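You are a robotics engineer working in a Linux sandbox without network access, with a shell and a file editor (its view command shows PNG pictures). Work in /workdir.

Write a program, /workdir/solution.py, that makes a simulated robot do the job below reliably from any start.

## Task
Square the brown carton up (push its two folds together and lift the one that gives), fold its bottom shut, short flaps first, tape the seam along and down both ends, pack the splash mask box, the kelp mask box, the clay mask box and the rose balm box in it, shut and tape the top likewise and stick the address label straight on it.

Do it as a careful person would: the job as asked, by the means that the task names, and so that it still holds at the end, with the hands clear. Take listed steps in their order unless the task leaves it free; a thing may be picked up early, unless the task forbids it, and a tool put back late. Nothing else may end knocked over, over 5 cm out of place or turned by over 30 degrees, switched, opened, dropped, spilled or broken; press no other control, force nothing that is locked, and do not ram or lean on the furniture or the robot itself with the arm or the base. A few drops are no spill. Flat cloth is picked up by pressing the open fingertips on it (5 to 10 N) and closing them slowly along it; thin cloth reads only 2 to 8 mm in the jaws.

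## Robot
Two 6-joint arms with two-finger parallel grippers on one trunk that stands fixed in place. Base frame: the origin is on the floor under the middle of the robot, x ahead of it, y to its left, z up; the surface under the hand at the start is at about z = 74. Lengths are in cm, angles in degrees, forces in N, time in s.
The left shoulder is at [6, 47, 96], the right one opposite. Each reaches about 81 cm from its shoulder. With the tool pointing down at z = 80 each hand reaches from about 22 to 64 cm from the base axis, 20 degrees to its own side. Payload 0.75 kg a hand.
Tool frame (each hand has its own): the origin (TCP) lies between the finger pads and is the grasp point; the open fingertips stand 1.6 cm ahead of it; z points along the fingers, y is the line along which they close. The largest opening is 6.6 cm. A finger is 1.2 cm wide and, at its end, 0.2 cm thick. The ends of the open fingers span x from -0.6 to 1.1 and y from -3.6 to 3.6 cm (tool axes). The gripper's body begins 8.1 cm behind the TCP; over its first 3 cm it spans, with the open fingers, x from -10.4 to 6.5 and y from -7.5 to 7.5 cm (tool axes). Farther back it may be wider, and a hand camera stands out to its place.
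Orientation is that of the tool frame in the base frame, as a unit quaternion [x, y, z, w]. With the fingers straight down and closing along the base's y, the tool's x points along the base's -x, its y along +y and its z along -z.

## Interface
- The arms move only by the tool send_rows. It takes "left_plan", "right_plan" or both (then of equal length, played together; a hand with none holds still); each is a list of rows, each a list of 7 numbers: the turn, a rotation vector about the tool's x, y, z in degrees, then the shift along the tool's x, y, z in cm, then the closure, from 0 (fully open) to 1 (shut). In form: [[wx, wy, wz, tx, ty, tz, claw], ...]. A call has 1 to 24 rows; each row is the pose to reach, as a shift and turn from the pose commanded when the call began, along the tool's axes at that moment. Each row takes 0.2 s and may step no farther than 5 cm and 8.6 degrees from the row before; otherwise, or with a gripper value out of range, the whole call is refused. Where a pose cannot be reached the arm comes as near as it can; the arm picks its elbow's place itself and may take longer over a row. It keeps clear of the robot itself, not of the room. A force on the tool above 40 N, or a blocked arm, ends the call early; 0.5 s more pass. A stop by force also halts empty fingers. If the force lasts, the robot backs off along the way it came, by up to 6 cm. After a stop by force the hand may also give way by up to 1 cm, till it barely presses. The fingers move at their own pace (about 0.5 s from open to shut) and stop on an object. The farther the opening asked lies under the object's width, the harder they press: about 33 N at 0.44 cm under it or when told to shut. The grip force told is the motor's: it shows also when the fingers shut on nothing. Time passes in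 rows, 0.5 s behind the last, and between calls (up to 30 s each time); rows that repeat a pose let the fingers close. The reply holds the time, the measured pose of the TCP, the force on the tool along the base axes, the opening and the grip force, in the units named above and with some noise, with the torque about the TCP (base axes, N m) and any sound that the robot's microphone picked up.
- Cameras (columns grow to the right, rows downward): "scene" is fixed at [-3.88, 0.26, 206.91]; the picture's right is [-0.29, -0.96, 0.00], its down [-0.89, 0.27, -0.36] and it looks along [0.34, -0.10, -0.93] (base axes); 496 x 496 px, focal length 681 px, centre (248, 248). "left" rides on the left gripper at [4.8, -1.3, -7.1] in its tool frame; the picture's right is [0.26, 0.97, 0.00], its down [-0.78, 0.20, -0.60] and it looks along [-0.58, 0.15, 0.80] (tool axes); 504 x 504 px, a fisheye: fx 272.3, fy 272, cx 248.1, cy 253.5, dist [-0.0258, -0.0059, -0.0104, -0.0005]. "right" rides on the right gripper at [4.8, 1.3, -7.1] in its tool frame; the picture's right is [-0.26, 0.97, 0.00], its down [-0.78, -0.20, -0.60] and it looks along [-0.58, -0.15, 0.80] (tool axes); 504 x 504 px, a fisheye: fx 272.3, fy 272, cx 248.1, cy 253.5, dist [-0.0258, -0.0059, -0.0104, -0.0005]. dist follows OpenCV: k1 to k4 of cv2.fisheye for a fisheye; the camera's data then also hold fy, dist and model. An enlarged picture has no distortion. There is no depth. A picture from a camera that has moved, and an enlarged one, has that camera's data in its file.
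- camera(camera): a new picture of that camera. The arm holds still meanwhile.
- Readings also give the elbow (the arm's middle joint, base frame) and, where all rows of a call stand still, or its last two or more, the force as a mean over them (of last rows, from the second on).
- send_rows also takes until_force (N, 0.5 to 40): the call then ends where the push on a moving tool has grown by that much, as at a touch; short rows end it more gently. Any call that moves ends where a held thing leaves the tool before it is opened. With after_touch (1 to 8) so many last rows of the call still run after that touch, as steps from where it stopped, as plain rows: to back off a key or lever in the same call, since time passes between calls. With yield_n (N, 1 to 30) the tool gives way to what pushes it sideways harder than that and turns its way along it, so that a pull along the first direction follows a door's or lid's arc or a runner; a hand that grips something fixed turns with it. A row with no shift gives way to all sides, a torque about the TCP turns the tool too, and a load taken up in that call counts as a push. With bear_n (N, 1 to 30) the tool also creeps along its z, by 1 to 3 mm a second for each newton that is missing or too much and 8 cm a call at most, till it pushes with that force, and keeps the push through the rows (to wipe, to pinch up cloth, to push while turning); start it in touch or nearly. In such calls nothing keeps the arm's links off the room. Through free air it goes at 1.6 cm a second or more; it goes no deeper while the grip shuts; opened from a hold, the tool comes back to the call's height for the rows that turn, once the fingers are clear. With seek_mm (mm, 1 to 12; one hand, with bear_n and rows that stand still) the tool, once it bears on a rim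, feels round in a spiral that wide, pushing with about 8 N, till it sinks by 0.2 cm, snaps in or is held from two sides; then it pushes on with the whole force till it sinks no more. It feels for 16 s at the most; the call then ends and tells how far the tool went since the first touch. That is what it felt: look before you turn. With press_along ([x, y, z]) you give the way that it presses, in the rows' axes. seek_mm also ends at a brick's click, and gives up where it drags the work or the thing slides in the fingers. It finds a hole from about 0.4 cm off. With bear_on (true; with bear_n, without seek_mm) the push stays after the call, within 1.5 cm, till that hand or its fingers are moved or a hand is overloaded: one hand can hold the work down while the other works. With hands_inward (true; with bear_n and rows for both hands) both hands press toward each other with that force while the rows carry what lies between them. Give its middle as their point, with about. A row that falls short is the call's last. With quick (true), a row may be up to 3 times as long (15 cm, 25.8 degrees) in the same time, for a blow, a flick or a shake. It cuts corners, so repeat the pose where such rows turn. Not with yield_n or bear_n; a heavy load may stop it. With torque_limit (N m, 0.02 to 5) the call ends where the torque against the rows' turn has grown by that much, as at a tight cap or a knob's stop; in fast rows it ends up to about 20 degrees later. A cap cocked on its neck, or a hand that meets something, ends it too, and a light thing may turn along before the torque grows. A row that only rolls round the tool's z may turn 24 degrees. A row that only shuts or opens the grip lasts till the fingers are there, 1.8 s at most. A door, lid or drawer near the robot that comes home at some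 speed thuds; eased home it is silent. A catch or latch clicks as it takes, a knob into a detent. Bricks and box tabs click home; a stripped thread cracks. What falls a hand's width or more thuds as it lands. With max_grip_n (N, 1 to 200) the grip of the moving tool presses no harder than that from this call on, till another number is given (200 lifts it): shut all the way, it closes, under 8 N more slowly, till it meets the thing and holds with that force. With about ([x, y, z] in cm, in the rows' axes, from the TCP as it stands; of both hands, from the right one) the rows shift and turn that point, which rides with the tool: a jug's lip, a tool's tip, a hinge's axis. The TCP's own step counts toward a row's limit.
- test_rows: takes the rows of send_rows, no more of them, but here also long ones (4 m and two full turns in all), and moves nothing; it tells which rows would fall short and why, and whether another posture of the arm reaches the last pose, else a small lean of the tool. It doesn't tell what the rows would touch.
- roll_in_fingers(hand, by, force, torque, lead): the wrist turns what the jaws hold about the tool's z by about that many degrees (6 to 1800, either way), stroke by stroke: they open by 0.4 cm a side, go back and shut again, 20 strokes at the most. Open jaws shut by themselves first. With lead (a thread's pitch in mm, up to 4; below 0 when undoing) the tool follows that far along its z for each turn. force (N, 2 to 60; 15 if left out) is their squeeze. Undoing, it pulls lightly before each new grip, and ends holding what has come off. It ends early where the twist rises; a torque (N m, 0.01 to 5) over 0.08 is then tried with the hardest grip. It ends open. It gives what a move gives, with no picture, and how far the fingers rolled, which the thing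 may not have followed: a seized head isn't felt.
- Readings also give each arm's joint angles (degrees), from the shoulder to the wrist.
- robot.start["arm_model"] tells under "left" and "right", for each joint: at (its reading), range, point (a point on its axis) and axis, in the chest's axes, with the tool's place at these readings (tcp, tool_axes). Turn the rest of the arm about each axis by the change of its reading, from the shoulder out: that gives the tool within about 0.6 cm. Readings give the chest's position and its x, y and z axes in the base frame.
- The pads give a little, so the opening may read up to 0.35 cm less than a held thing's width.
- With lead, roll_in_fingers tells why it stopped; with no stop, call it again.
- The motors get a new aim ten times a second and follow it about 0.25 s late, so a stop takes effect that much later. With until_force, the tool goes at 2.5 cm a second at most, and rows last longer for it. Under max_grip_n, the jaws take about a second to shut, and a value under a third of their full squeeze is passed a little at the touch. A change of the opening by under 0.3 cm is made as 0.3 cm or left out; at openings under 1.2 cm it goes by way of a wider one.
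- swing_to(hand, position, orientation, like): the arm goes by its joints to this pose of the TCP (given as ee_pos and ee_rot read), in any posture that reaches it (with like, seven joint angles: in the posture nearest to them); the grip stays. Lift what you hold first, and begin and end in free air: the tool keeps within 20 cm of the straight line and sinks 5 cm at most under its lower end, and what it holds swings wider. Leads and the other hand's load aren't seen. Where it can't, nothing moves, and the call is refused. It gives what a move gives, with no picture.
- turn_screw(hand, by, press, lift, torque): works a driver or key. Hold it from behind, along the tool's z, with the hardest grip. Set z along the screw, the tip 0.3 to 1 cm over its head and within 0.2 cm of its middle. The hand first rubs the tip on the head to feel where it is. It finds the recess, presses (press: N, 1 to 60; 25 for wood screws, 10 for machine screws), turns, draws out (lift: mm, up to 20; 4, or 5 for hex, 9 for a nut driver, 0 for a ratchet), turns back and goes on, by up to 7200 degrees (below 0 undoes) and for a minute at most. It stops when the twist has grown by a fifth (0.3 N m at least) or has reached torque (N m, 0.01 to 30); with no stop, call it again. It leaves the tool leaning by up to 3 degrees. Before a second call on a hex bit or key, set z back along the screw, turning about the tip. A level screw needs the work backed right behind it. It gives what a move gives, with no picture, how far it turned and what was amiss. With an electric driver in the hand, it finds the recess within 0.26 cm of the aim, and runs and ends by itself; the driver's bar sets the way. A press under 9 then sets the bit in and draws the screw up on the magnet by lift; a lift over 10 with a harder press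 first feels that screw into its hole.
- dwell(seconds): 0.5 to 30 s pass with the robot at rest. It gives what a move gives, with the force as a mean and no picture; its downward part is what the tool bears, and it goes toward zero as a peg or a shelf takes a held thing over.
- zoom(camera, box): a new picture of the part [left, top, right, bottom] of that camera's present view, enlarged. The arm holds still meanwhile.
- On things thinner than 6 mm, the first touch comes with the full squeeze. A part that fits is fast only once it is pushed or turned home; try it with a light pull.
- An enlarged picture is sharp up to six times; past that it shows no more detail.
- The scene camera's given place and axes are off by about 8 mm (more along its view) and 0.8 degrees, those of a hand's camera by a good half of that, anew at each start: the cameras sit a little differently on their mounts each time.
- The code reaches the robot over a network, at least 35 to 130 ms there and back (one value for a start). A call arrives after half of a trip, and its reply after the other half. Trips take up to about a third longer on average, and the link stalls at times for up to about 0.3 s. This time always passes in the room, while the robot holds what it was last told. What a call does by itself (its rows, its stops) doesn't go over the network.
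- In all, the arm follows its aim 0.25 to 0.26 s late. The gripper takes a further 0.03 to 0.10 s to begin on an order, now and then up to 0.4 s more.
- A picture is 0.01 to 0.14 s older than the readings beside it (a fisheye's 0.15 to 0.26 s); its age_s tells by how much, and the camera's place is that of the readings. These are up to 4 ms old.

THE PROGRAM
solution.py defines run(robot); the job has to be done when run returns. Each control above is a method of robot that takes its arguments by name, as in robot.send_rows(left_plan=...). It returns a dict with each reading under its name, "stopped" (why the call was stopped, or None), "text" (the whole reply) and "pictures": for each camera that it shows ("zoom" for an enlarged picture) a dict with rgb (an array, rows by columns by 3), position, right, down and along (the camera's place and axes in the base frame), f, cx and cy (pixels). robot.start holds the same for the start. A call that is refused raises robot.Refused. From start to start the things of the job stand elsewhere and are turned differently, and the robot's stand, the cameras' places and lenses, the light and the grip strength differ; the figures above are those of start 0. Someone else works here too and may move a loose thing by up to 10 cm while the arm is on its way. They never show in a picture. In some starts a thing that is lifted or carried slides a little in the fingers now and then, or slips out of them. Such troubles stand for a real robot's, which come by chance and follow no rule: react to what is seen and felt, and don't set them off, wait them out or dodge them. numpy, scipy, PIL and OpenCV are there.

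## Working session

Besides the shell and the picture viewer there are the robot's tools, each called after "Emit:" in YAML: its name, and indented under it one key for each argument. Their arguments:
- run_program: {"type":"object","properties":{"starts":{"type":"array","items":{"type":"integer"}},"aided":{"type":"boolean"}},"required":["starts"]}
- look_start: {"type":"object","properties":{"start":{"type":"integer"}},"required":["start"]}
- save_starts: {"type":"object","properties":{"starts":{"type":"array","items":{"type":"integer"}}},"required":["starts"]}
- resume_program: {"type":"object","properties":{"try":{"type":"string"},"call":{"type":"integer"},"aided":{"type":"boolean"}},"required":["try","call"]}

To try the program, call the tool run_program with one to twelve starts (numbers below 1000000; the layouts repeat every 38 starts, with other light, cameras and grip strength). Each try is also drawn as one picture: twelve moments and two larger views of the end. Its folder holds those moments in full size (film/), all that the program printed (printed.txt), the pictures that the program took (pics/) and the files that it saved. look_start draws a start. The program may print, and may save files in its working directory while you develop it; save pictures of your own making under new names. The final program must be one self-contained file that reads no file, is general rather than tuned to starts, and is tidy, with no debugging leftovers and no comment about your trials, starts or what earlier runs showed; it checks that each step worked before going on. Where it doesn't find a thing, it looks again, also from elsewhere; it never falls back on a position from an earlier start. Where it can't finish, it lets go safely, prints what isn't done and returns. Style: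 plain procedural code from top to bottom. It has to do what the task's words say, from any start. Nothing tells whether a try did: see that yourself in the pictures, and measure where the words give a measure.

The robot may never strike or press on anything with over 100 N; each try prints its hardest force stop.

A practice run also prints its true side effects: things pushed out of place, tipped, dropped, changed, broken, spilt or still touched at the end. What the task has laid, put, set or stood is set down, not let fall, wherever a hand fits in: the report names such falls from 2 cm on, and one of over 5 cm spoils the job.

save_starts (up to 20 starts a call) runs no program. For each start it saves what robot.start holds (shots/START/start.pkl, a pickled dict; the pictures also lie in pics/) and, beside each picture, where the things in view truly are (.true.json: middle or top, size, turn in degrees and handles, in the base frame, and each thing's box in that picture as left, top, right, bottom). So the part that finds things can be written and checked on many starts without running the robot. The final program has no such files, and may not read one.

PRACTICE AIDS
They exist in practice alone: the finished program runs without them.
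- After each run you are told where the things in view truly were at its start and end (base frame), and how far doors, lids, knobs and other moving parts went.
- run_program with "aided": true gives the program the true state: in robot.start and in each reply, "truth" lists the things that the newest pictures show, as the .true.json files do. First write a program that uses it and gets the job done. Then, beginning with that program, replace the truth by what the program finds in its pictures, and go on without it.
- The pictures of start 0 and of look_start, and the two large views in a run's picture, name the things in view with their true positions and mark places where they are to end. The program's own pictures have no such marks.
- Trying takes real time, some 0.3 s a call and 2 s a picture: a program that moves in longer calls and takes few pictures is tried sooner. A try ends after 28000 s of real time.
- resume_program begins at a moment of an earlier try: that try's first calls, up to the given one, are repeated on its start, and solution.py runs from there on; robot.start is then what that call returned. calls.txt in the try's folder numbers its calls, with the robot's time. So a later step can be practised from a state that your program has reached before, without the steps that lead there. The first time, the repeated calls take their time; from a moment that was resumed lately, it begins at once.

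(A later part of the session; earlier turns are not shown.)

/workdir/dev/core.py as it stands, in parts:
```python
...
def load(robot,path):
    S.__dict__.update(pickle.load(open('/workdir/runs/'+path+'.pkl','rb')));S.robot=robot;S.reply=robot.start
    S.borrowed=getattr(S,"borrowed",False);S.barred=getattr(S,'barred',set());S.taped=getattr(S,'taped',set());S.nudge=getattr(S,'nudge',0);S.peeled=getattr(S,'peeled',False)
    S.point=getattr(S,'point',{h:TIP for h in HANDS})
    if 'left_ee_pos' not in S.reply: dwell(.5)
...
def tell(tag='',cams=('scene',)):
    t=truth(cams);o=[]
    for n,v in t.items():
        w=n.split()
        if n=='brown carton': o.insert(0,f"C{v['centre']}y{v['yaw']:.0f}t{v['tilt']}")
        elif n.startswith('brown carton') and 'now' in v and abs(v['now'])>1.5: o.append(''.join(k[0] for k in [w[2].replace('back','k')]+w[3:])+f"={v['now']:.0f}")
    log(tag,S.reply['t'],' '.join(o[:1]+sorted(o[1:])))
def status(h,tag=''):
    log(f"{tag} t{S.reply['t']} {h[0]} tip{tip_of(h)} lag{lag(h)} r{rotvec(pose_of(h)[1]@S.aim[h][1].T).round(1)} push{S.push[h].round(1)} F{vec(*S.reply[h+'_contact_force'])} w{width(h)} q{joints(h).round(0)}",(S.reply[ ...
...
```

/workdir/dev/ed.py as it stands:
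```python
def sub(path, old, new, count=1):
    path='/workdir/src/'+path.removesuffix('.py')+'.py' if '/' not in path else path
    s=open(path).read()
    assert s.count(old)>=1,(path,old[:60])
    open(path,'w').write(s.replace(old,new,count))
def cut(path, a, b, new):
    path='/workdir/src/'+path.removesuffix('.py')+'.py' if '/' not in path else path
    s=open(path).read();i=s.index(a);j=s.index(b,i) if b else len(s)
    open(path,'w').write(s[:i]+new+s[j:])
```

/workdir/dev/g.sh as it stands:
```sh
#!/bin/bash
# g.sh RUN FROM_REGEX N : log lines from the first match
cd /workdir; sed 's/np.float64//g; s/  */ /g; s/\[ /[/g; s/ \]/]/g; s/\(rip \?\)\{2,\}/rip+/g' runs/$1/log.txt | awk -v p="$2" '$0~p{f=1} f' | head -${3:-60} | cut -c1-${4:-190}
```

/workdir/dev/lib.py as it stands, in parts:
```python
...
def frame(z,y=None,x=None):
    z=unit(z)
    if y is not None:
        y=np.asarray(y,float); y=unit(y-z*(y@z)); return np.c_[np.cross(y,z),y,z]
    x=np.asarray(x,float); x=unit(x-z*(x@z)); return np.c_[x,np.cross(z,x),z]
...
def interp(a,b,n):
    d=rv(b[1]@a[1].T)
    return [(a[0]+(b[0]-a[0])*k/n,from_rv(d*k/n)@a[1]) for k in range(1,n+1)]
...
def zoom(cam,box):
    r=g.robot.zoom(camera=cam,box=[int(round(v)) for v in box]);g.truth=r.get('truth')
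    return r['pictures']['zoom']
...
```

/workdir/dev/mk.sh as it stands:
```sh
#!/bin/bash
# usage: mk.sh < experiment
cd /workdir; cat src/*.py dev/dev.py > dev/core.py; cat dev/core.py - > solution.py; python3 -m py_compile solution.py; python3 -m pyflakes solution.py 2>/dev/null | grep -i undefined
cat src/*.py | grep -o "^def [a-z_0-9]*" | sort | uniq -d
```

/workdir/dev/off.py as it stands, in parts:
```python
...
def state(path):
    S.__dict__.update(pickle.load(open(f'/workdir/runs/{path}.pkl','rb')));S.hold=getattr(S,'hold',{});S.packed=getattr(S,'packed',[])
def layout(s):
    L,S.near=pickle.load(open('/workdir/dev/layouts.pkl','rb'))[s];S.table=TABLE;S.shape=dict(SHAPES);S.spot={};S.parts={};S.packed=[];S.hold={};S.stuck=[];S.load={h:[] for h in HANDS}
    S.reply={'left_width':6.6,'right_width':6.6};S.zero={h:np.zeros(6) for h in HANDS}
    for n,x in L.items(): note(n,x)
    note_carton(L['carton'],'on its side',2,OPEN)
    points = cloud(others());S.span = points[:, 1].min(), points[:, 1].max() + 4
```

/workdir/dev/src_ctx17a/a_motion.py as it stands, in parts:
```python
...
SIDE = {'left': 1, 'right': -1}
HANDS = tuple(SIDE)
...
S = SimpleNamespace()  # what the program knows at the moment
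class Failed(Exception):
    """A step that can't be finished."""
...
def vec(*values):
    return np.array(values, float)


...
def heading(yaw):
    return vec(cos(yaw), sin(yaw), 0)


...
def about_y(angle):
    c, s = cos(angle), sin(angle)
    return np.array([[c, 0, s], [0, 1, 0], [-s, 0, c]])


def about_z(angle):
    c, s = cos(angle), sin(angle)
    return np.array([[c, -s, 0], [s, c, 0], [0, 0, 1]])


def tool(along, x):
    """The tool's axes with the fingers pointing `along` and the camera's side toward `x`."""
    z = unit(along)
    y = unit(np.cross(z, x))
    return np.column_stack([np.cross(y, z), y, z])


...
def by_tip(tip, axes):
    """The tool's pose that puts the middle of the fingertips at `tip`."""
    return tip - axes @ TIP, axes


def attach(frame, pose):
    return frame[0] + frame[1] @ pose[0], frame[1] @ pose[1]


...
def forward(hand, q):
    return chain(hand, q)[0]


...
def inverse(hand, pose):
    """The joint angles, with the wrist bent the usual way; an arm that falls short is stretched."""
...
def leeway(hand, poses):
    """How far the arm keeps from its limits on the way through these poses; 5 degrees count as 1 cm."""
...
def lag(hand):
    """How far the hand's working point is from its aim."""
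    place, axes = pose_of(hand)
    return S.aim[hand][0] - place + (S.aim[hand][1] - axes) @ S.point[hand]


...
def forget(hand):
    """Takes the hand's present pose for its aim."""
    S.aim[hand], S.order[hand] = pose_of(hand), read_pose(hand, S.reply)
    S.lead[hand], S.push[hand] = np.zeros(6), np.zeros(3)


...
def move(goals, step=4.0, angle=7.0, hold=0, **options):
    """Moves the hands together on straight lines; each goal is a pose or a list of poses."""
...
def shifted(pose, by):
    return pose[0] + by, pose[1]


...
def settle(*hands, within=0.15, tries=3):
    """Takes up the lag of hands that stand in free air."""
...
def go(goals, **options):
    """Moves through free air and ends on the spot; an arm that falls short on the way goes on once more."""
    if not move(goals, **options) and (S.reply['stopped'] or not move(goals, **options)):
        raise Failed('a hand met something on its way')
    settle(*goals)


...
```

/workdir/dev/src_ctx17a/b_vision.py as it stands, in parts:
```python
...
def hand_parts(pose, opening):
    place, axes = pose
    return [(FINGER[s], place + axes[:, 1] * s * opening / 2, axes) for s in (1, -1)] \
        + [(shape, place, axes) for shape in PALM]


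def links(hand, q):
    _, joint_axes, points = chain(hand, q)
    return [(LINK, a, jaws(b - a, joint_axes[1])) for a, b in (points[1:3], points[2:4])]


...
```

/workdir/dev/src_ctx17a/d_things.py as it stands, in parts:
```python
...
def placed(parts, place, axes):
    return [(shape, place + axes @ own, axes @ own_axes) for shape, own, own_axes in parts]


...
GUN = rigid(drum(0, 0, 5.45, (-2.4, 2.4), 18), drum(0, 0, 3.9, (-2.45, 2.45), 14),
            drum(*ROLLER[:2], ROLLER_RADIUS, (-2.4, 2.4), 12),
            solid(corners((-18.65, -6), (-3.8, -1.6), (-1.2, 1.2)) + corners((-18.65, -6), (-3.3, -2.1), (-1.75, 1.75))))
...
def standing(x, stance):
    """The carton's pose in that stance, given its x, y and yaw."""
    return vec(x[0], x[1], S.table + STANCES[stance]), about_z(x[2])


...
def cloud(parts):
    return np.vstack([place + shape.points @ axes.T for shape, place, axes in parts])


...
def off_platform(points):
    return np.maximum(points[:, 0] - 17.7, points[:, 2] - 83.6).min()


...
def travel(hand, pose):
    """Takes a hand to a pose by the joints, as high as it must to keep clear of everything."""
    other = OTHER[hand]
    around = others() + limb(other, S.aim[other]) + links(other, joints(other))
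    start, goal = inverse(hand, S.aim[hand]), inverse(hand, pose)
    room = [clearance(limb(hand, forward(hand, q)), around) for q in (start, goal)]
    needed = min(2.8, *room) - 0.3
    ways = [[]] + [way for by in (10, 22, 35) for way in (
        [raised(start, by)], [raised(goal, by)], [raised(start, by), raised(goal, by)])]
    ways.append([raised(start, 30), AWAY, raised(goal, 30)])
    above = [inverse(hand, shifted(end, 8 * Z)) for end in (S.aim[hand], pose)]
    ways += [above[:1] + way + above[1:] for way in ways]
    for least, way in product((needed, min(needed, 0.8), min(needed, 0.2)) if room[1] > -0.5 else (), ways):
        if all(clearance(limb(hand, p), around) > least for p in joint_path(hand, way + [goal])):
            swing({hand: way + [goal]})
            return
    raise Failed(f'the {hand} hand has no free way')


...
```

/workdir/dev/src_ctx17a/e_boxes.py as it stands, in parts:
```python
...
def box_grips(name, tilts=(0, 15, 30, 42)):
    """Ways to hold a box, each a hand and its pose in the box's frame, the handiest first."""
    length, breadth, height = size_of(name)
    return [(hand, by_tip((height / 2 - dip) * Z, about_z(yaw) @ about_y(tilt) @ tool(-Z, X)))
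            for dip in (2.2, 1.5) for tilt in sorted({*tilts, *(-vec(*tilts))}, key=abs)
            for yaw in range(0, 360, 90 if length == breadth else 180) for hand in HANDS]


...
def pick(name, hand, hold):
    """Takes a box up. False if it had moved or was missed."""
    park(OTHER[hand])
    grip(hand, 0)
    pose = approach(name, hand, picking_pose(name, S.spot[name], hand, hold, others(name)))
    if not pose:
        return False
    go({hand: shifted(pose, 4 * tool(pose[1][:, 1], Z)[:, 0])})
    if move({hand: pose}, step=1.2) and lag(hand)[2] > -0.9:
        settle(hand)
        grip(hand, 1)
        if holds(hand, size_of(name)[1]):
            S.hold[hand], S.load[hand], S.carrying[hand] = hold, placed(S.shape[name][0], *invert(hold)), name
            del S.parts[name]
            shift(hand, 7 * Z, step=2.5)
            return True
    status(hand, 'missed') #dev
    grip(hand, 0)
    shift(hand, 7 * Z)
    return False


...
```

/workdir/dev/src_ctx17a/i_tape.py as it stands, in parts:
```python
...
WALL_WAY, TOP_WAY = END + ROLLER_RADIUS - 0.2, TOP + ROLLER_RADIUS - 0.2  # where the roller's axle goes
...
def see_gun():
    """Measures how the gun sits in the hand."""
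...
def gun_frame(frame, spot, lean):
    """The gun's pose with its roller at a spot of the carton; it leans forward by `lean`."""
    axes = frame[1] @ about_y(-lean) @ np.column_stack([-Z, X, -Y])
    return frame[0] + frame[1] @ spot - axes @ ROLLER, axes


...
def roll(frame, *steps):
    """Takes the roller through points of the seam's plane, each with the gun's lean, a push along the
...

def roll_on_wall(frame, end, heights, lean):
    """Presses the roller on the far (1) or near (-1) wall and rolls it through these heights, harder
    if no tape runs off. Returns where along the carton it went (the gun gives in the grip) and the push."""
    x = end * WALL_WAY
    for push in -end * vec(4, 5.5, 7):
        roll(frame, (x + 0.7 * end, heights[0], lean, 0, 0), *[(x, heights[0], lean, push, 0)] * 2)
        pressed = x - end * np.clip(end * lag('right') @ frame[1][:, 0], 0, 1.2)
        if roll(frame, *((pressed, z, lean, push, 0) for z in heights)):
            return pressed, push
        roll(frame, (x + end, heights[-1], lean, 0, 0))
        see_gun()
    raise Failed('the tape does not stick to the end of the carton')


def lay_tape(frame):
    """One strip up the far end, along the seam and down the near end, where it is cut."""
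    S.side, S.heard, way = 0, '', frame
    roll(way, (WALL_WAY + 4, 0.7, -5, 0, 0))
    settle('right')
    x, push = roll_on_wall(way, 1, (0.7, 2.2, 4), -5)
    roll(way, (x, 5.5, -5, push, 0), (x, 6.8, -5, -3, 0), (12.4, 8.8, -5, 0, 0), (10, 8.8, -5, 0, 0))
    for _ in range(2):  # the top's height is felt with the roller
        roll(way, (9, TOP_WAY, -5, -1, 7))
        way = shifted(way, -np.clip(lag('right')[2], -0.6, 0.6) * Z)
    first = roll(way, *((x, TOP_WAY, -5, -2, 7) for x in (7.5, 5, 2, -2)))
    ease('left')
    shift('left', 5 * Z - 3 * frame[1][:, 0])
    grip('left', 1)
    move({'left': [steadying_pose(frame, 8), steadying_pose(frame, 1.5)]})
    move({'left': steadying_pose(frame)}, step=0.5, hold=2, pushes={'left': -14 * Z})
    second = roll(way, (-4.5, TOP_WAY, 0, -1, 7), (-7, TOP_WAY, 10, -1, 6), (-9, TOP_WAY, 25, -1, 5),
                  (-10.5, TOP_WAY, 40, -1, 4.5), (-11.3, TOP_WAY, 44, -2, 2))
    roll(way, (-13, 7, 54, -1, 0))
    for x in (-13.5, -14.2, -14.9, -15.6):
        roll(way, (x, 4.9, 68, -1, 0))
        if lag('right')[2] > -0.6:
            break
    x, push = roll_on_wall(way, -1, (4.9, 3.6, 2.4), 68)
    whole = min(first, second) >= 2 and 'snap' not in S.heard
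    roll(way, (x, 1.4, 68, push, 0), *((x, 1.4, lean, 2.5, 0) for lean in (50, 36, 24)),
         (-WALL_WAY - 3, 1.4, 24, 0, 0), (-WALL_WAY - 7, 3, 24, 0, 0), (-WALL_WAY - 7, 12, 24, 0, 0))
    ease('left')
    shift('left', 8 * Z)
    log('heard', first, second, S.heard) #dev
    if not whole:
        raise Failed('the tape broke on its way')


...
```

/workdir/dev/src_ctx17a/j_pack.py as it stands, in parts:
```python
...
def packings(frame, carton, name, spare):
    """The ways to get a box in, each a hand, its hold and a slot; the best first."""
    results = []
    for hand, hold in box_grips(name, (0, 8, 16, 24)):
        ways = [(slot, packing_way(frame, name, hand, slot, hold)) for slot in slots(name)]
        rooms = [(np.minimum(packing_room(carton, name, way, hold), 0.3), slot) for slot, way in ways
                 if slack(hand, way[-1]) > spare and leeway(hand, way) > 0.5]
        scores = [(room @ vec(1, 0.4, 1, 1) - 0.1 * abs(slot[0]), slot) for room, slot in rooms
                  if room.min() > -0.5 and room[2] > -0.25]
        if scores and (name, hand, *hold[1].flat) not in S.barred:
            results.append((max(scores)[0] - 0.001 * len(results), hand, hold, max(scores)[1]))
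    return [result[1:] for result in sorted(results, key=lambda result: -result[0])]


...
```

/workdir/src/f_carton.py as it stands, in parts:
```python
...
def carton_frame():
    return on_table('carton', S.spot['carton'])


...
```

```bash
cd /workdir; cat > /tmp/c.py <<'E'
exec(open('/workdir/dev/off.py').read())
for run in ('123_start128','123_start134','123_start122'):
  state(run+'/s4');S.reply={'left_width':6.6,'right_width':2.2}
  hold=S.hold['right'];print(run,np.degrees(np.arccos(-hold[1][2,2])),S.taping,S.zero['right'])
  for stance in ('on its flaps','upright'):
    fr=standing(S.taping,stance)
    for z in (4.9,1.4):
      o=[]
      for lean in (68,72,76,80,85,90):
        g=gun_frame(fr,vec(-WALL_WAY,0,z),lean);p=attach(g,hold);q=inverse('right',p)
        P=cloud(hand_parts(forward('right',q-S.zero['right']),2.2)+links('right',q)[1:])
        o.append('%d: lee %.1f hand %.1f gun %.1f'%(lean,leeway('right',[p]),off_platform(P),off_platform(cloud(placed(GUN,*g)))))
      print('  ',stance[:4],z,' | '.join(o),q.round())
E
python3 /tmp/c.py; dev/g.sh 123_start125 "== 4" 24 150
```

```text
123_start128 43.99358917914066 [ 40.  -10.5 -34. ] [ 1.18 -0.23  0.04 -0.87 -0.36  1.53]
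   on i 4.9 68: lee 7.2 hand 12.4 gun 9.6 | 72: lee 6.6 hand 10.8 gun 9.6 | 76: lee 6.0 hand 9.3 gun 9.7 | 80: lee 5.4 hand 7.7 gun 9.6 | 85: lee 4.7 hand 5.7 gun 9.6 | 90: lee 3.9 hand 3.3 gun 8.9 [103.  50.  71. -90.  91.  30.]
   on i 1.4 68: lee 6.6 hand 8.9 gun 9.1 | 72: lee 6.0 hand 7.4 gun 8.5 | 76: lee 5.3 hand 5.8 gun 7.8 | 80: lee 4.7 hand 4.2 gun 7.2 | 85: lee 3.9 hand 2.2 gun 6.3 | 90: lee 3.1 hand -0.2 gun 5.4 [103.  55.  71. -90.  91.  33.]
   upri 4.9 68: lee 5.9 hand 5.1 gun 5.2 | 72: lee 5.2 hand 3.5 gun 4.6 | 76: lee 4.5 hand 1.9 gun 4.0 | 80: lee 3.8 hand 0.3 gun 3.3 | 85: lee 2.9 hand -1.6 gun 2.4 | 90: lee 2.1 hand -4.1 gun 1.6 [103.  60.  69. -90.  91.  37.]
   upri 1.4 68: lee 5.1 hand 1.6 gun 2.4 | 72: lee 4.4 hand 0.0 gun 1.7 | 76: lee 3.7 hand -1.6 gun 1.2 | 80: lee 2.9 hand -3.1 gun 0.6 | 85: lee 2.0 hand -5.1 gun -0.1 | 90: lee 1.1 hand -7.5 gun -0.7 [103.  65.  66. -90.  91.  39.]
123_start134 47.68591445421306 [ 40.  -10.5 -34. ] [ 0.15  0.   -0.06 -0.13 -0.13 -1.69]
   on i 4.9 68: lee 6.6 hand 12.9 gun 9.6 | 72: lee 6.0 hand 11.3 gun 9.6 | 76: lee 5.4 hand 9.6 gun 9.7 | 80: lee 4.8 hand 7.9 gun 9.6 | 85: lee 4.0 hand 5.8 gun 9.6 | 90: lee 3.3 hand 3.8 gun 8.9 [103.  54.  64. -88.  94.  28.]
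   on i 1.4 68: lee 6.1 hand 9.4 gun 9.0 | 72: lee 5.4 hand 7.8 gun 8.5 | 76: lee 4.8 hand 6.1 gun 7.8 | 80: lee 4.1 hand 4.4 gun 7.1 | 85: lee 3.3 hand 2.4 gun 6.3 | 90: lee 2.4 hand 0.3 gun 5.4 [103.  58.  63. -88.  94.  32.]
   upri 4.9 68: lee 5.4 hand 5.6 gun 5.2 | 72: lee 4.7 hand 3.9 gun 4.6 | 76: lee 4.0 hand 2.3 gun 3.9 | 80: lee 3.3 hand 0.6 gun 3.3 | 85: lee 2.4 hand -1.5 gun 2.4 | 90: lee 1.4 hand -3.6 gun 1.5 [103.  63.  61. -88.  94.  35.]
   upri 1.4 68: lee 4.7 hand 2.1 gun 2.4 | 72: lee 3.9 hand 0.4 gun 1.7 | 76: lee 3.2 hand -1.2 gun 1.2 | 80: lee 2.4 hand -2.9 gun 0.6 | 85: lee 1.4 hand -5.0 gun -0.1 | 90: lee 0.4 hand -7.1 gun -0.7 [103.  68.  58. -87.  94.  37.]
123_start122 50.98733204830683 [ 40.  -10.5 -34. ] [ 0.06 -0.12  0.01 -0.68  0.68  1.31]
   on i 4.9 68: lee 6.3 hand 12.3 gun 9.6 | 72: lee 5.7 hand 10.7 gun 9.6 | 76: lee 5.1 hand 9.1 gun 9.7 | 80: lee 4.5 hand 7.5 gun 9.6 | 85: lee 3.7 hand 5.4 gun 9.6 | 90: lee 3.0 hand 3.0 gun 9.0 [103.  55.  63. -88.  98.  27.]
   on i 1.4 68: lee 5.8 hand 8.8 gun 9.1 | 72: lee 5.1 hand 7.2 gun 8.6 | 76: lee 4.5 hand 5.6 gun 7.9 | 80: lee 3.8 hand 3.9 gun 7.2 | 85: lee 3.0 hand 1.9 gun 6.4 | 90: lee 2.2 hand -0.5 gun 5.5 [103.  59.  62. -88.  98.  30.]
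   upri 4.9 68: lee 5.1 hand 5.0 gun 5.3 | 72: lee 4.4 hand 3.3 gun 4.7 | 76: lee 3.7 hand 1.7 gun 4.0 | 80: lee 3.0 hand 0.1 gun 3.4 | 85: lee 2.1 hand -2.0 gun 2.5 | 90: lee 1.1 hand -4.3 gun 1.6 [103.  64.  60. -87.  97.  33.]
   upri 1.4 68: lee 4.4 hand 1.5 gun 2.4 | 72: lee 3.6 hand -0.2 gun 1.8 | 76: lee 2.9 hand -1.8 gun 1.2 | 80: lee 2.1 hand -3.4 gun 0.7 | 85: lee 1.1 hand -5.5 gun -0.0 | 90: lee 0.1 hand -7.8 gun -0.7 [103.  69.  57. -87.  97.  35.]
== 4 tape the bottom 668.0 cpu 76
confirm 682.6 gun True [53.01 -50.99 11.12] d [0.05 -0.02 -0.12] 0.62
gripped t693.4 r tip[46.49 -55.59 75.34] lag[-0.4 0.49 -0.35] r[-0.1 -0.3 -0.9] push[0. 0. 0.] F[0. 0.1 -0.7] w2.24 q[-20. 25. 129. 93. 14. 61.] 
drooped 13 t695.3 r tip[46.23 -55.41 80.05] lag[-0.16 0.46 -0.03] r[0. 0.2 -0.5] push[0. 0. 2.] F[0.1 -0.2 -4.3] w2.18 q[-20. 16. 129. 60. 17. 95.] 
32.6 t698.4 r tip[46.43 -55.41 91.1] lag[-0.35 0.6 -0.19] r[0.3 -0.2 -0.9] push[0. 0. 4.] F[0.6 -0.6 -5.9] w2.18 q[-19. 0. 123. 27. 33. 130.] 
holding t721.9 l tip[34.29 -6.16 93.31] lag[-0.19 -0.27 0.08] r[-0.1 0. 0.5] push[0. 0. -16.] F[1.7 -2.9 14.7] w6.46 q[68. 33. 68. -21. 54. 43.] 
 721.9 C[35.1, -16.7, 87.2]y-34t90 fbf=90 kbf=90 ktf=2 kw=90 lbf=91 lw=90 rbf=90 rw=90
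 gun fit [0.04 5.71 -3.92 0.08 -0.17 0.58] 0.68
16.4 0.7 -5 r0 [17.2 -0.6 -0.5] L-3 ax [-4. 1.] mine [16.5 -0.4 -0.5] F [3. 5. -3.] w 2.18 
12.4 0.7 -5 r1 [12.7 -0.2 1.] L-2 ax [-2. -1.] mine [11.9 0.1 1.] F [5. 2. -4.] w 2.18 rip
11.9 4.0 -5 r2 [12.6 -0.7 4.2] L-1 ax [0. -0.] mine [11.5 -0.1 4.2] F [3. -2. -6.] w 2.18 iprip+
10.0 8.8 -5 r1 [10.8 -0.7 8.8] L-2 ax [-0. -0.] mine [10. -0.3 8.8] F [3. 5. -2.] w 2.18 iprip+
9.0 6.8 -5 r0 [9.8 -0.9 6.8] L-2 ax [1. 0.] mine [9.1 -0.3 6.8] F [2. 3. 3.] w 2.18 iprip+
9.0 6.8 -5 r0 [9.7 -0.6 6.8] L-1 ax [-1. 0.] mine [9. -0.3 6.9] F [1. 1. 1.] w 2.18 iprip+
-2.0 6.8 -5 r4 [-2.2 -0.4 6.9] L-2 ax [-3. -0.] mine [-2.9 -0.2 6.8] F [2. 3. 2.] w 2.18 iprip+
-11.3 6.8 44 r3 [-11.4 -0.4 7.1] L49 ax [1. -1.] mine [-11.8 -0. 6.5] F [1. -1. -5.] w 2.18 iprip+
-13.0 7.0 54 r0 [-12.3 0. 8.] L60 ax [1. -2.] mine [-12.7 0.4 7.5] F [3. -3. -6.] w 2.18 iprip+
-13.5 4.9 68 r0 [-12.8 -0.2 6.] L74 ax [1. -1.] mine [-12.9 0.4 5.5] F [3. -2. -3.] w 2.18 iprip+
-12.4 4.9 68 r1 [-9.8 -0.2 6.9] L76 ax [-1. -1.] mine [-9.9 0.4 6.5] F [-3. 3. -3.] w 2.18 iprip+
TROUBLE the tape gun caught on something 774.8
 t774.8 l tip[40.46 -3.27 93.41] lag[-0.34 -0.44 -0.02] r[-0.1 -0.5 0.3] push[0. 0. -14.] F[-0.6 -1.1 16.2] w0.0 q[43. 36. 71. 51. 56. -113.] 
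 t774.8 r tip[19.59 5.52 101.01] lag[-2.23 1.38 -2.53] r[-3.3 -5.4 -0.5] push[2.6 -3.3 4.] F[-1. 1.7 3.5] w2.18 q[99. 38. 75. -81. 88. 31.] 
 ! 796.0 {'heard': 'snap'}
confirm 813.2 gun True [53.43 -51.51 10.1] d [0.46 -0.54 -1.15] 0.64
```

```bash
cd /workdir; cat > /tmp/e.py <<'E'
exec(open('/workdir/dev/ed.py').read())
cut('i_tape','def roll_on_wall','    roll(way, (x, 5.5, -5','''def roll_on_wall(frame, end, steps, push):
    """Presses the roller on the far (1) or near (-1) wall and rolls it through these heights, each with a lean.
    Returns where along the carton it went (the gun gives in the grip) and how often tape ran off."""
    x = end * WALL_WAY
    roll(frame, (x + 0.7 * end, *steps[0], 0, 0), *[(x, *steps[0], -end * push, 0)] * 2)
    x -= end * np.clip(end * lag('right') @ frame[1][:, 0], 0, 1.2)
    return x, roll(frame, *((x, *step, -end * push, 0) for step in steps))


def start_tape(frame):
    """Rolls the tape's end onto the far wall, harder if no tape runs off. Returns the roller's place and push."""
    roll(frame, (WALL_WAY + 4, 0.7, -5, 0, 0))
    settle('right')
    for push in (4, 5.5, 7):
        x, rips = roll_on_wall(frame, 1, [(z, -5) for z in (0.7, 2.2, 4.3)], push)
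        if rips:
            return x, -push
        roll(frame, (WALL_WAY + 1, 4.3, -5, 0, 0))
        see_gun()
    raise Failed('the tape does not stick to the end of the carton')


def lay_tape(frame):
    """One strip up the far end, along the seam and down the near end, where it is cut."""
    S.side, S.heard, way = 0, '', frame
    x, push = start_tape(frame)
''')
cut('i_tape',"    for x in (-13.5, -14.2","         (-WALL_WAY - 3, 1.4","""    # down the near wall the gun lies as flat as the robot's platform lets it, so that the push doesn't prise the jaws open
    steps = [(z, np.interp(frame[0][2] + z - S.table, (7.1, 11.8), (68, 80))) for z in (4.1, 2.8, 1.4)]
    for x in (-13.5, -14.2, -14.9, -15.6):
        roll(way, (x, *steps[0], -1, 1))
        if lag('right')[2] > -0.6:
            break
    x, _ = roll_on_wall(way, -1, steps, 4)
    whole = min(first, second) >= 2 and 'snap' not in S.heard
    roll(way, *((x, 1.4, lean, 2.5, 0) for lean in (64, 50, 36, 24)),
""")
sub('d_things',"""    return np.maximum(points[:, 0] - 17.7, points[:, 2] - 83.6).min()
""",'''    """How far the points keep from the robot's platform and from the posts of its shoulders."""
    post = np.hypot(points[:, 0] - 6, np.abs(points[:, 1]) - 47) - 10.5
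    return min(np.maximum(points[:, 0] - 17.7, points[:, 2] - 83.6).min(), np.maximum(post, points[:, 2] - 101).min())
''')
sub('e_boxes',"""    return [(hand, by_tip((height / 2 - dip) * Z, about_z(yaw) @ about_y(tilt) @ tool(-Z, X)))
            for dip in (2.2, 1.5) for tilt in sorted({*tilts, *(-vec(*tilts))}, key=abs)
            for yaw in range(0, 360, 90 if length == breadth else 180) for hand in HANDS]
""","""    ways = [(hand, by_tip((height / 2 - dip) * Z, about_z(yaw) @ about_y(tilt) @ tool(-Z, X)))
            for dip in (2.2, 1.5) for tilt in sorted({*tilts, *(-vec(*tilts))}, key=abs)
            for yaw in range(0, 360, 90 if length == breadth else 180) for hand in HANDS]
    return [(hand, hold) for hand, hold in ways if (name, hand, *hold[1].flat) not in S.barred]
""")
sub('e_boxes',"""    go({hand: shifted(pose, 4 * tool(pose[1][:, 1], Z)[:, 0])})
    if move({hand: pose}, step=1.2) and lag(hand)[2] > -0.9:
""","""    reached = move({hand: shifted(pose, 4 * tool(pose[1][:, 1], Z)[:, 0])})
    settle(hand)
    if not (reached and move({hand: pose}, step=1.2)):
        S.barred.add((name, hand, *hold[1].flat))
    elif lag(hand)[2] > -0.9:
""")
sub('j_pack',"        if scores and (name, hand, *hold[1].flat) not in S.barred:","        if scores:")
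E
python3 /tmp/e.py; sed -i 's/S.packed=\[\];S.hold={};S.stuck=\[\]/S.packed=[];S.barred=set();S.hold={};S.stuck=[]/' dev/off.py; dev/g.sh 123_start134 "TROUBLE the kelp" 48 170
```

```text
TROUBLE the kelp mask box slipped out of the fingers 1193.0
 t1193.0 l tip[43.18 28.42 95.41] lag[0. 0. 0.] r[0. 0. 0.] push[0. 0. 0.] F[-0.5 0.6 -1.1] w0.0 q[28. -1. 111. -4. 48. 26.] stopped in row 5 (left hand): 
 t1193.0 r tip[32.67 -57.16 107.62] lag[0. 0. 0.] r[0. 0. 0.] push[0. 0. 0.] F[-0.8 0.6 -0.7] w6.6 q[-23. -21. 105. 2. 85. -2.] stopped in row 5 (left hand): 
see 1215.8 [36.3 -2.75 -24.5] corner 90.8 [-40. -0. -43. 0.] 0.64
 true 1215.8 C[33.2, -9.7, 79.8]y155t90 fbf=90 ftf=-40 kbf=90 ktf=-44 kw=91 rbf=90 rw=89
find kelp mask box [43.57 29.82 -2.04 -0.01 -0.23 -0.96] 0.72 next ['0.40'] cpu 93
pack kelp mask box 14 ('left', array([0. , -3.4 , 0.74, 0. , -16.]))
confirm 1255.5 kelp m True [43.57 29.88 -2.21] d [-0. 0.07 -0.17] 0.69
in t1274.1 l tip[35.31 -5.49 78.21] lag[-0.14 0.27 -0.3] r[-0.4 -0.2 0.6] push[0. 0. 0.] F[-2.5 5.7 -0.1] w5.33 q[55. 63. 37. 18. 79. -154.] 
see 1289.9 [36.29 -2.77 -24.53] corner 90.8 [-40. -0. -43. 0.] 0.65
 true 1289.9 C[33.2, -9.8, 79.8]y155t90 ftf=-40 kbf=90 ktf=-43 kw=91 lw=89 rbf=90 rw=89
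packed kelp mask box [0. -3.4 0.74 0. -16.] expected [34.89 -5.84 -24.5] seen [35.26 -6.07 -24.68] 0.62 [35.3, -6.0, 76.5]
pack clay mask box 36 ('right', array([0. , 3.95, 5.44, 90. , 0.]))
confirm 1302.0 clay m True [30.6 -39.72 90.78] d [-0.1 0.09 -0.58] 0.64
in t1318.1 r tip[37.97 0.92 82.38] lag[-0.03 -0.09 -0.47] r[0.5 -0.1 0.4] push[0. 0. 0.] F[0.6 0.3 0.1] w5.52 q[56. 53. 46. 0. 80. 170.] 
see 1335.3 [36.3 -2.78 -24.46] corner 90.6 [-40. -0. -43. 0.] 0.65
 true 1335.3 C[33.2, -9.8, 79.8]y155t90 ftf=-40 kbf=90 ktf=-43 kw=91 lw=89 rbf=90 rw=89
packed clay mask box [0. 3.95 5.44 90. 0.] expected [37.93 0.82 65.47] seen [37.88 0.62 65.8] 0.75 [37.9, 0.7, 81.7]
pack rose balm box 19 ('left', array([0. , -2.85, 4.34, 90. , 0.]))
find rose balm box [31.89 16.58 85.59 -0.04 0.24 -1.] 0.68 next ['0.28'] cpu 99
confirm 1371.6 rose b False [31.89 16.58 85.59] d [-0.64 -5.26 -1.54] 0.23
pack rose balm box 19 None
shift rose balm box left [31.89 16.58 85.59] [32.31 17.44 120.] lasting
confirm 1380.8 rose b True [31.9 16.68 85.09] d [0.01 0.1 -0.5] 0.65
confirm 1397.1 rose b True [32.26 17.08 120.03] d [-0.05 -0.36 0.03] 0.66
pack rose balm box 19 ('left', array([0. , -2.85, 4.34, 90. , 0.]))
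confirm 1403.9 rose b True [32.31 17.07 119.49] d [0.06 -0.01 -0.54] 0.63
TROUBLE the left hand has no free way 1410.9
 t1410.9 l tip[32.2 17.02 82.79] lag[-0.07 -0.06 -0.12] r[0.1 0.2 -0.1] push[0. 0. 0.] F[-1.5 -0.2 -1.7] w4.87 q[39. 19. 111. 23. 51. 145.] 
 t1410.9 r tip[32.47 -57.22 107.5] lag[0.52 0.39 0.02] r[2. -1.4 -0.6] push[0. 0. 0.] F[-0.2 -0.2 0.6] w6.6 q[-23. -21. 106. 3. 85. -2.] 
confirm 1429.8 rose b True [32.49 16.98 119.77] d [0.17 -0.09 0.28] 0.63
see 1443.9 [36.31 -2.77 -24.37] corner 90.7 [-40. -0. -37. 0.] 0.65
 true 1443.9 C[33.2, -9.8, 79.8]y155t90 ftf=-40 kbf=90 ktf=-36 kw=91 lw=89 rbf=90 rw=89
pack rose balm box 20 ('left', array([0. , -2.85, 4.34, 90. , 0.]))
confirm 1458.4 rose b True [32.5 16.96 119.53] d [0.01 -0.02 -0.23] 0.61
TROUBLE the left hand has no free way 1465.3
 t1465.3 l tip[32.58 17.22 82.88] lag[-0.18 -0.3 -0.2] r[-0.2 -0.2 -0.2] push[0. 0. 0.] F[0.4 1.3 -1.5] w4.8 q[43. 17. 113. 14. 46. 153.] 
 t1465.3 r tip[32.84 -57.08 108.03] lag[0.15 0.26 -0.51] r[-0.8 -1.3 -0.1] push[0. 0. 0.] F[0.5 -0.2 -0.1] w6.6 q[-20. -21. 105. -0. 84. -0.] 
confirm 1482.8 rose b True [32.9 16.94 119.71] d [0.41 -0.02 0.18] 0.64
see 1497.2 [36.31 -2.77 -24.4] corner 90.6 [-40. -0. -36. 0.] 0.64
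 true 1497.2 C[33.2, -9.8, 79.8]y155t90 ftf=-40 kbf=90 ktf=-36 kw=91 lw=89 rbf=90 rw=89
pack rose balm box 20 ('left', array([0. , -2.85, 4.34, 90. , 0.]))
confirm 1511.6 rose b True [32.94 16.96 120.19] d [0.04 0.01 0.49] 0.62
in t1527.2 l tip[34.97 -5.38 80.63] lag[0.16 0.01 -0.51] r[-0.3 -0.3 0.1] push[0. 0. 0.] F[-0.4 -1.3 0.9] w4.8 q[59. 57. 44. 7. 74. 123.] 
see 1543.2 [36.3 -2.78 -24.35] corner 90.6 [-40. -0. -37. 0.] 0.65
 true 1543.2 C[33.2, -9.8, 79.8]y155t90 ftf=-40 kbf=90 ktf=-36 kw=91 lbf=90 lw=89 rbf=90 rw=89
packed rose balm box [0. -2.85 4.34 90. 0.] expected [35.13 -5.36 65.6] seen [34.9 -5.38 65.78] 0.70 [34.9, -5.3, 79.9]
== 7 fold the top shut 1545.5 cpu 105
```

```bash
cd /workdir; dev/g.sh 123_start130 "== 8" 60 150 | grep -v "^-\?[0-9.]* [0-9.]* -\?[0-9]* r[0-9]"; cat src/k_label.py
```

```text
== 8 tape the top 1457.1 cpu 103
slide [40. -10.5 -34.] room 1.5 [6.94 14.35 0.]
0 span -0.2 [-0.41 -0.19 0.01] [-0.07 0.33 0.25]
 1485.0 C[33.5, -8.3, 79.7]y154t90 ftf=53 ktf=53 kw=90 lbf=90 ltf=87 lw=90 rtf=87 rw=90
3 span -0.1 [-0.42 -0.42 0.06] [0.14 0.02 -0.15]
 1489.5 C[34.9, -16.5, 79.7]y146t90 ftf=53 ktf=53 kw=90 lbf=90 ltf=87 lw=90 rtf=87 rw=90
see 1509.5 [39.79 -10.44 -33.96] corner 90.2 [52. 89. 54. 88.] 0.60
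 true 1509.5 C[34.8, -16.8, 79.7]y146t90 ftf=53 ktf=53 kw=90 lbf=90 ltf=87 lw=90 rtf=87 rw=90
confirm 1525.4 gun True [50.13 -55.8 15.56] d [0. 0. -0.09] 0.65
gripped t1536.7 r tip[43.86 -61.01 75.03] lag[-0.31 0.58 -0.32] r[-0.5 -0.5 -0.8] push[0. 0. 0.] F[0. 0.3 -0.2] w2.26 q[-32. 26. 128. 80. 21. 58.] 
drooped 13 t1538.1 r tip[43.55 -60.55 79.62] lag[-0.01 0.19 -0.01] r[0.1 -0.2 -0.2] push[0. 0. 2.] F[0.6 -0.2 -4.8] w2.18 q[-32. 17. 128. 61. 25. 79.]
32.2 t1540.8 r tip[43.48 -60.58 90.69] lag[0.06 0.27 -0.13] r[0.1 -0.5 -0.4] push[0. 0. 4.] F[-0.3 0.4 -5.5] w2.18 q[-32. 1. 123. 35. 40. 109.] 
holding t1566.0 l tip[34.46 -6.92 85.63] lag[-0.06 0.11 0.11] r[-0.4 0.1 0.4] push[0. 0. -16.] F[2.5 -4.9 11.9] w6.58 q[68. 40. 72. -24. 44. 48.] 
 1566.0 C[34.8, -16.8, 79.7]y146t90 fbf=90 ftf=89 ktf=90 kw=90 ltf=90 lw=90 rtf=90 rw=90
 gun fit [-0.97 6.39 -4.48 0.04 -0.05 0.55] 0.59
 gun fit [-0.13 -0.04 1.3 0.08 -0.07 -0.02] 0.60
 ! 1643.8 {'heard': 'snap'}
heard 4 4 rip+snap
confirm 1683.3 gun True [49.98 -55.53 15.66] d [0.36 -0.24 -1.05] 0.66
see 1700.3 [39.76 -10.43 -34.1] corner 90.3 [90. 90. 90. 90.] 0.44
 true 1700.3 C[34.7, -16.8, 79.7]y146t90 ftf=90 ktf=90 kw=90 ltf=90 lw=90 rtf=90 rw=90
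strip [-0.05 0.26] 0.49
== 9 stick the label on 1711.9 cpu 116
slide [40. -17.5 -28.] room 1.5 [8.94 13.2 0.]
0 span -0.2 [-0.53 -0.23 0.09] [-0.01 0.2 0.25]
 1733.0 C[34.8, -16.6, 79.7]y146t90 ftf=90 ktf=90 kw=90 ltf=90 lw=90 rtf=90 rw=90
2 span -0.1 [-0.72 -0.52 0.11] [-0.08 -0.12 -0.35]
 1736.2 C[35.8, -23.8, 79.7]y151t90 ftf=90 ktf=90 kw=90 ltf=90 lw=90 rtf=90 rw=90
see 1750.4 [40.14 -17.14 -28.64] corner 90.1 [90. 90. 90. 90.] 0.47
 true 1750.4 C[35.7, -23.8, 79.7]y151t90 ftf=90 ktf=90 kw=90 ltf=90 lw=90 rtf=90 rw=90
label grip 1.5 0 15
confirm 1760.1 feeder True [58.94 16.58 -79.8] d [0.03 0.01 0.06] 0.61
label [2.38 1.88 -0.25] 0.48
see 1831.1 [40.42 -16.27 -28.46] corner 90.2 [90. 90. 90. 90.] 0.49
 true 1831.1 C[36.0, -23.0, 79.7]y151t90 ftf=90 ktf=90 kw=90 ltf=90 lw=90 rtf=90 rw=90
label [-0.41 1.05 0.09] 0.75


# ---------------------------------------------------------------- the label

PINCH = 4.3  # from the label's middle to the fingertips that hold it


def label_pose(frame, back, height, pitch, skew):
    """The left fingertips, one over the other, behind the label's middle and pitched down."""
    return by_tip(frame[0] + frame[1] @ vec(-PINCH - back, 0, height),
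                  frame[1] @ about_y(pitch) @ about_z(skew) @ jaws(X, Z))


def label_on_feeder():
    return attach(on_table('feeder', S.spot['feeder']), (LABEL_ON_FEEDER, about_z(90)))


def label_on_carton():
    """The label's place: lengthwise in the middle of the top, between the seam and the far long edge."""
    return attach(carton_frame(), (vec(0, 3.3, TOP), np.eye(3)))


def peeling_way(skew, pitch):
    """The left hand's poses to the label's free end, and from there upward till it is off the feeder."""
    return [label_pose(label_on_feeder(), back, height, max(pitch, least), skew) for back, height, least in
            ((5, 9, 20), (4, 0.5, 0), (0, 0.1, 0), (-0.3, 1.5, 22), (-1.3, 4, 28), (-2.8, 7.5, 30), (-2.8, 17, 28))]


def laying_way(skew):
    """The left hand's poses that set the label's far end down first and then the rest, and that leave it."""
    return [label_pose(label_on_carton(), back, height, 32, skew) for back, height in
            ((-3, 13), (-3, 7.5), (-1.5, 5), (-0.5, 2.8), (-0.1, 1.4), (0, 1.1), (3.5, 1.1), (7, 8))]


def label_grip():
    """The room, the skew and the pitch with which the left hand takes the label best."""
    options = []
    for pitch, skew in product((15, 19, 23), (0, -10, 10, -20)):
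        way = peeling_way(skew, pitch)
        options.append((min(1.5, leeway('left', way + laying_way(skew)),
                            *(clearance(limb('left', pose), others('feeder')) for pose in way[:4])), skew, pitch))
    return max(options, key=lambda option: option[0])


def see_label(frame, views):
    """How far the label is turned from that pose, or None if it isn't there."""
    x, support = max((fit(lambda x: [(LABEL, frame[0] + frame[1] @ vec(*x[:2], 0), frame[1] @ about_z(x[2] + 90))],
                          (along, 0, 0), (0.8, 0.8, 4), views) for along in (0, -2, 2)), key=lambda result: result[1])
    log('label', x, '%.2f' % support) #dev
    return x[2] if support > 0.6 else None


def pressing_pose(along, height=0.0):
    place, axes = label_on_carton()
    return leaning('right', place + axes @ vec(along, 0, 0.2 + height), axes @ tool(0.15 * Y - Z, -X))


def press_label(along):
    go({'right': [pressing_pose(along, 5), pressing_pose(along, 1.2)]})
    move({'right': pressing_pose(along)}, step=0.5, hold=2, pushes={'right': -8 * Z})


def rub_label(along):
    move({'right': pressing_pose(along)}, step=0.8, hold=2)
    ease('right')
    shift('right', 5 * Z)


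def peel_label(skew, pitch):
    """Peels the label off the feeder and brings it over the carton. False if it stayed on the feeder."""
    seen = S.spot['feeder']
    park('right')
    grip('left', 0.6)
    travel('left', peeling_way(skew, pitch)[0])
    if not confirm('feeder', glance(label_on_feeder()[0], 16, 'left')) or norm(S.spot['feeder'][:2] - seen[:2]) > 2:
        return False
    way = peeling_way(skew, pitch)
    go({'left': way[1]}, step=2)
    go({'left': way[2]}, step=1)
    grip('left', 1)
    move({'left': way[3:]}, step=0.8, angle=5)
    go({'left': laying_way(skew)[0]}, step=2.5)
    return see_label(label_on_feeder(), glance(label_on_feeder()[0], 16)) is None


def lay_label(skew):
    """Lays the held label on the carton and rubs it down."""
    way = laying_way(skew)
    move({'left': way[1:5]}, step=0.7)
    grip('right', 0.55)
    travel('right', pressing_pose(3, 8))
    press_label(3)
    send({'left': [way[5]] * 2}, {'left': 0.78})
    move({'left': way[6]}, step=0.5)
    move({'left': way[7]}, step=1.5)
    park('left')
    rub_label(-5.4)
    press_label(0)
    rub_label(5.4)


def stick_label():
    """Slides the carton aside if it bars the way to the feeder, labels it and looks at the label."""
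    for _ in range(0 if S.peeled else 4):
        if label_grip()[0] < 1:
            slide_carton(S.taping + vec(0, -7, 6))
        room, skew, pitch = label_grip()
        log('label grip', '%.1f' % room, skew, pitch) #dev
        if room < -0.5:
            raise Failed('the left hand has no room at the feeder')
        S.peeled = peel_label(skew, pitch)
        if S.peeled:
            lay_label(skew)
            break
    turned = see_label(label_on_carton(), see_carton())
    if turned is None or abs(turned) > 10:
        raise Failed('the label is not straight on the carton')
```

```bash
cd /workdir; cat > /tmp/e.py <<'E'
exec(open('/workdir/dev/ed.py').read())
sub('d_things',"""    ways += [above[:1] + way + above[1:] for way in ways]
""","""    exits = [[inverse(hand, shifted(S.aim[hand], 4 * heading(yaw) + up * Z)) for up in (1, 10)] for yaw in range(0, 360, 90)]
    ways += [above[:1] + way + above[1:] for way in ways] + [first + way for first in exits for way in ways[:4]]
""")
E
python3 /tmp/e.py; dev/mk.sh <<'E'
def run(robot):
    load(robot,'123_start132/s6')
    for h in HANDS: forget(h)
    S.claw={'left':1,'right':1}
    def pics():
        for h in HANDS:
            robot.camera(camera=h); robot.zoom(camera=h,box=[150,230,350,430])
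        tell(); status('left'); status('right')
    pics()
    fr=carton_frame()
    for k in range(3):
        move({h: shifted(S.aim[h], fr[1]@vec(0,SIDE[h]*1.0,0.2)) for h in HANDS},step=0.5)
        pics()
    for k in range(3):
        move({h: shifted(S.aim[h], fr[1]@vec(0,SIDE[h]*2.0,0.2)) for h in HANDS},step=0.5)
        tell(); status('left'); status('right')
    pics()
E
```

```text
(no output)
```

Emit:
resume_program:
  try: "123_start132"
  call: 914
  aided: true

```text
start 132: the program ran to its end; ended at 1382 s after 34 calls; force stops 1, the hardest at 40 N; side effects: order carton back top is still touched; picture: runs/124_start132/film.png
truly, at the start (base frame, cm): brown carton middle [40.1, -18.0, 74.2], turned -100.0 degrees; splash mask box middle [45.4, -1.0, 76.3], turned -10.0 degrees; brown carton inside top [35.2, -17.2, 81.8], turned -100.0 degrees; kelp mask box middle [59.5, -3.3, 75.8], turned -114.0 degrees; clay mask box middle [46.2, 9.9, 76.3], turned 40.0 degrees; rose balm box middle [30.5, 14.3, 75.6], turned -66.0 degrees; address label middle [57.6, 13.0, 81.5], turned -79.0 degrees; brown carton left bottom flap middle [31.9, -13.0, 74.8], turned to 0.0 degrees (shut 90.0, open 0.0); brown carton left wall middle [40.7, -14.6, 74.8], turned to 2.0 degrees (shut 90.0, open 0.0); brown carton front bottom flap middle [30.9, -16.4, 74.2], turned to 0.0 degrees (shut 90.0, open 0.0); brown carton back wall middle [37.5, -32.8, 75.1], turned to 178.0 degrees (shut 90.0, open 0.0); brown carton back bottom flap middle [28.2, -31.1, 75.1], turned to 0.0 degrees (shut 90.0, open 0.0); label feeder middle [60.1, 13.5, 77.7], turned -79.0 degrees; brown carton left top flap middle [49.6, -16.1, 74.8], turned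 to 0.0 degrees (shut 90.0, open 0.0); brown carton front top flap middle [49.3, -19.7, 74.2], turned to 0.0 degrees (shut 90.0, open 0.0); brown carton back top flap middle [46.7, -34.4, 75.1], turned to 0.0 degrees (shut 90.0, open 0.0)
truly, at the end (base frame, cm): brown carton middle [37.6, -3.1, 79.8], turned 163.0 degrees; splash mask box middle [41.3, 8.9, 77.3], turned 166.0 degrees; kelp mask box middle [39.2, 1.2, 76.6], turned 163.0 degrees; clay mask box middle [41.2, 8.4, 82.0], turned 74.0 degrees; rose balm box middle [39.5, 1.2, 80.0], turned -107.0 degrees; address label middle [57.6, 13.0, 81.6], turned -79.0 degrees; brown carton back top flap middle [41.9, 10.7, 89.3], turned to 12.0 degrees (shut 90.0, open 0.0); brown carton right top flap middle [32.8, 6.3, 85.7], turned to 81.7 degrees (shut 90.0, open 0.0); brown carton back wall middle [42.1, 11.6, 80.0], turned to 90.1 degrees (shut 90.0, open 0.0); brown carton left top flap middle [47.0, 2.0, 85.6], turned to 81.7 degrees (shut 90.0, open 0.0); brown carton front top flap middle [37.8, -3.0, 89.2], turned to 4.3 degrees (shut 90.0, open 0.0); brown carton right wall middle [29.1, 7.5, 80.0], turned to 89.9 degrees (shut 90.0, open 0.0); brown carton back bottom flap middle [40.9, 8.0, 74.4], turned to 90.0 degrees (shut 90.0, open 0.0); brown carton left wall middle [50.6, 1.0, 79.8], turned to 89.9 degrees (shut 90.0, open 0.0); brown carton left bottom flap middle [46.9, 2.2, 74.7], turned to 89.7 degrees (shut 90.0, open 0.0); brown carton front bottom flap middle [38.7, 0.6, 74.3], turned to 90.0 degrees (shut 90.0, open 0.0)
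truly, parts that move: brown carton left bottom flap turns from 90 (shut) to 0 (open) degrees: 0 at the start, 0 to 148.8 on the way, 89.7 at the end; brown carton left wall turns from 90 (shut) to 0 (open) degrees: 2 at the start, 2 to 135 on the way, 89.9 at the end; brown carton front bottom flap turns from 90 (shut) to 0 (open) degrees: 0 at the start, -40.5 to 90.5 on the way, 90 at the end; brown carton back wall turns from 90 (shut) to 0 (open) degrees: 178 at the start, 45 to 178 on the way, 90.1 at the end; brown carton back bottom flap turns from 90 (shut) to 0 (open) degrees: 0 at the start, -45.8 to 90.5 on the way, 90 at the end; brown carton left top flap turns from 90 (shut) to 0 (open) degrees: 0 at the start, 0 to 135.3 on the way, 81.7 at the end; brown carton front top flap turns from 90 (shut) to 0 (open) degrees: 0 at the start, -71.8 to 27.2 on the way, 4.3 at the end; brown carton back top flap turns from 90 (shut) to 0 (open) degrees: 0 at the start, -73.8 to 26 on the way, 12 at the end
```

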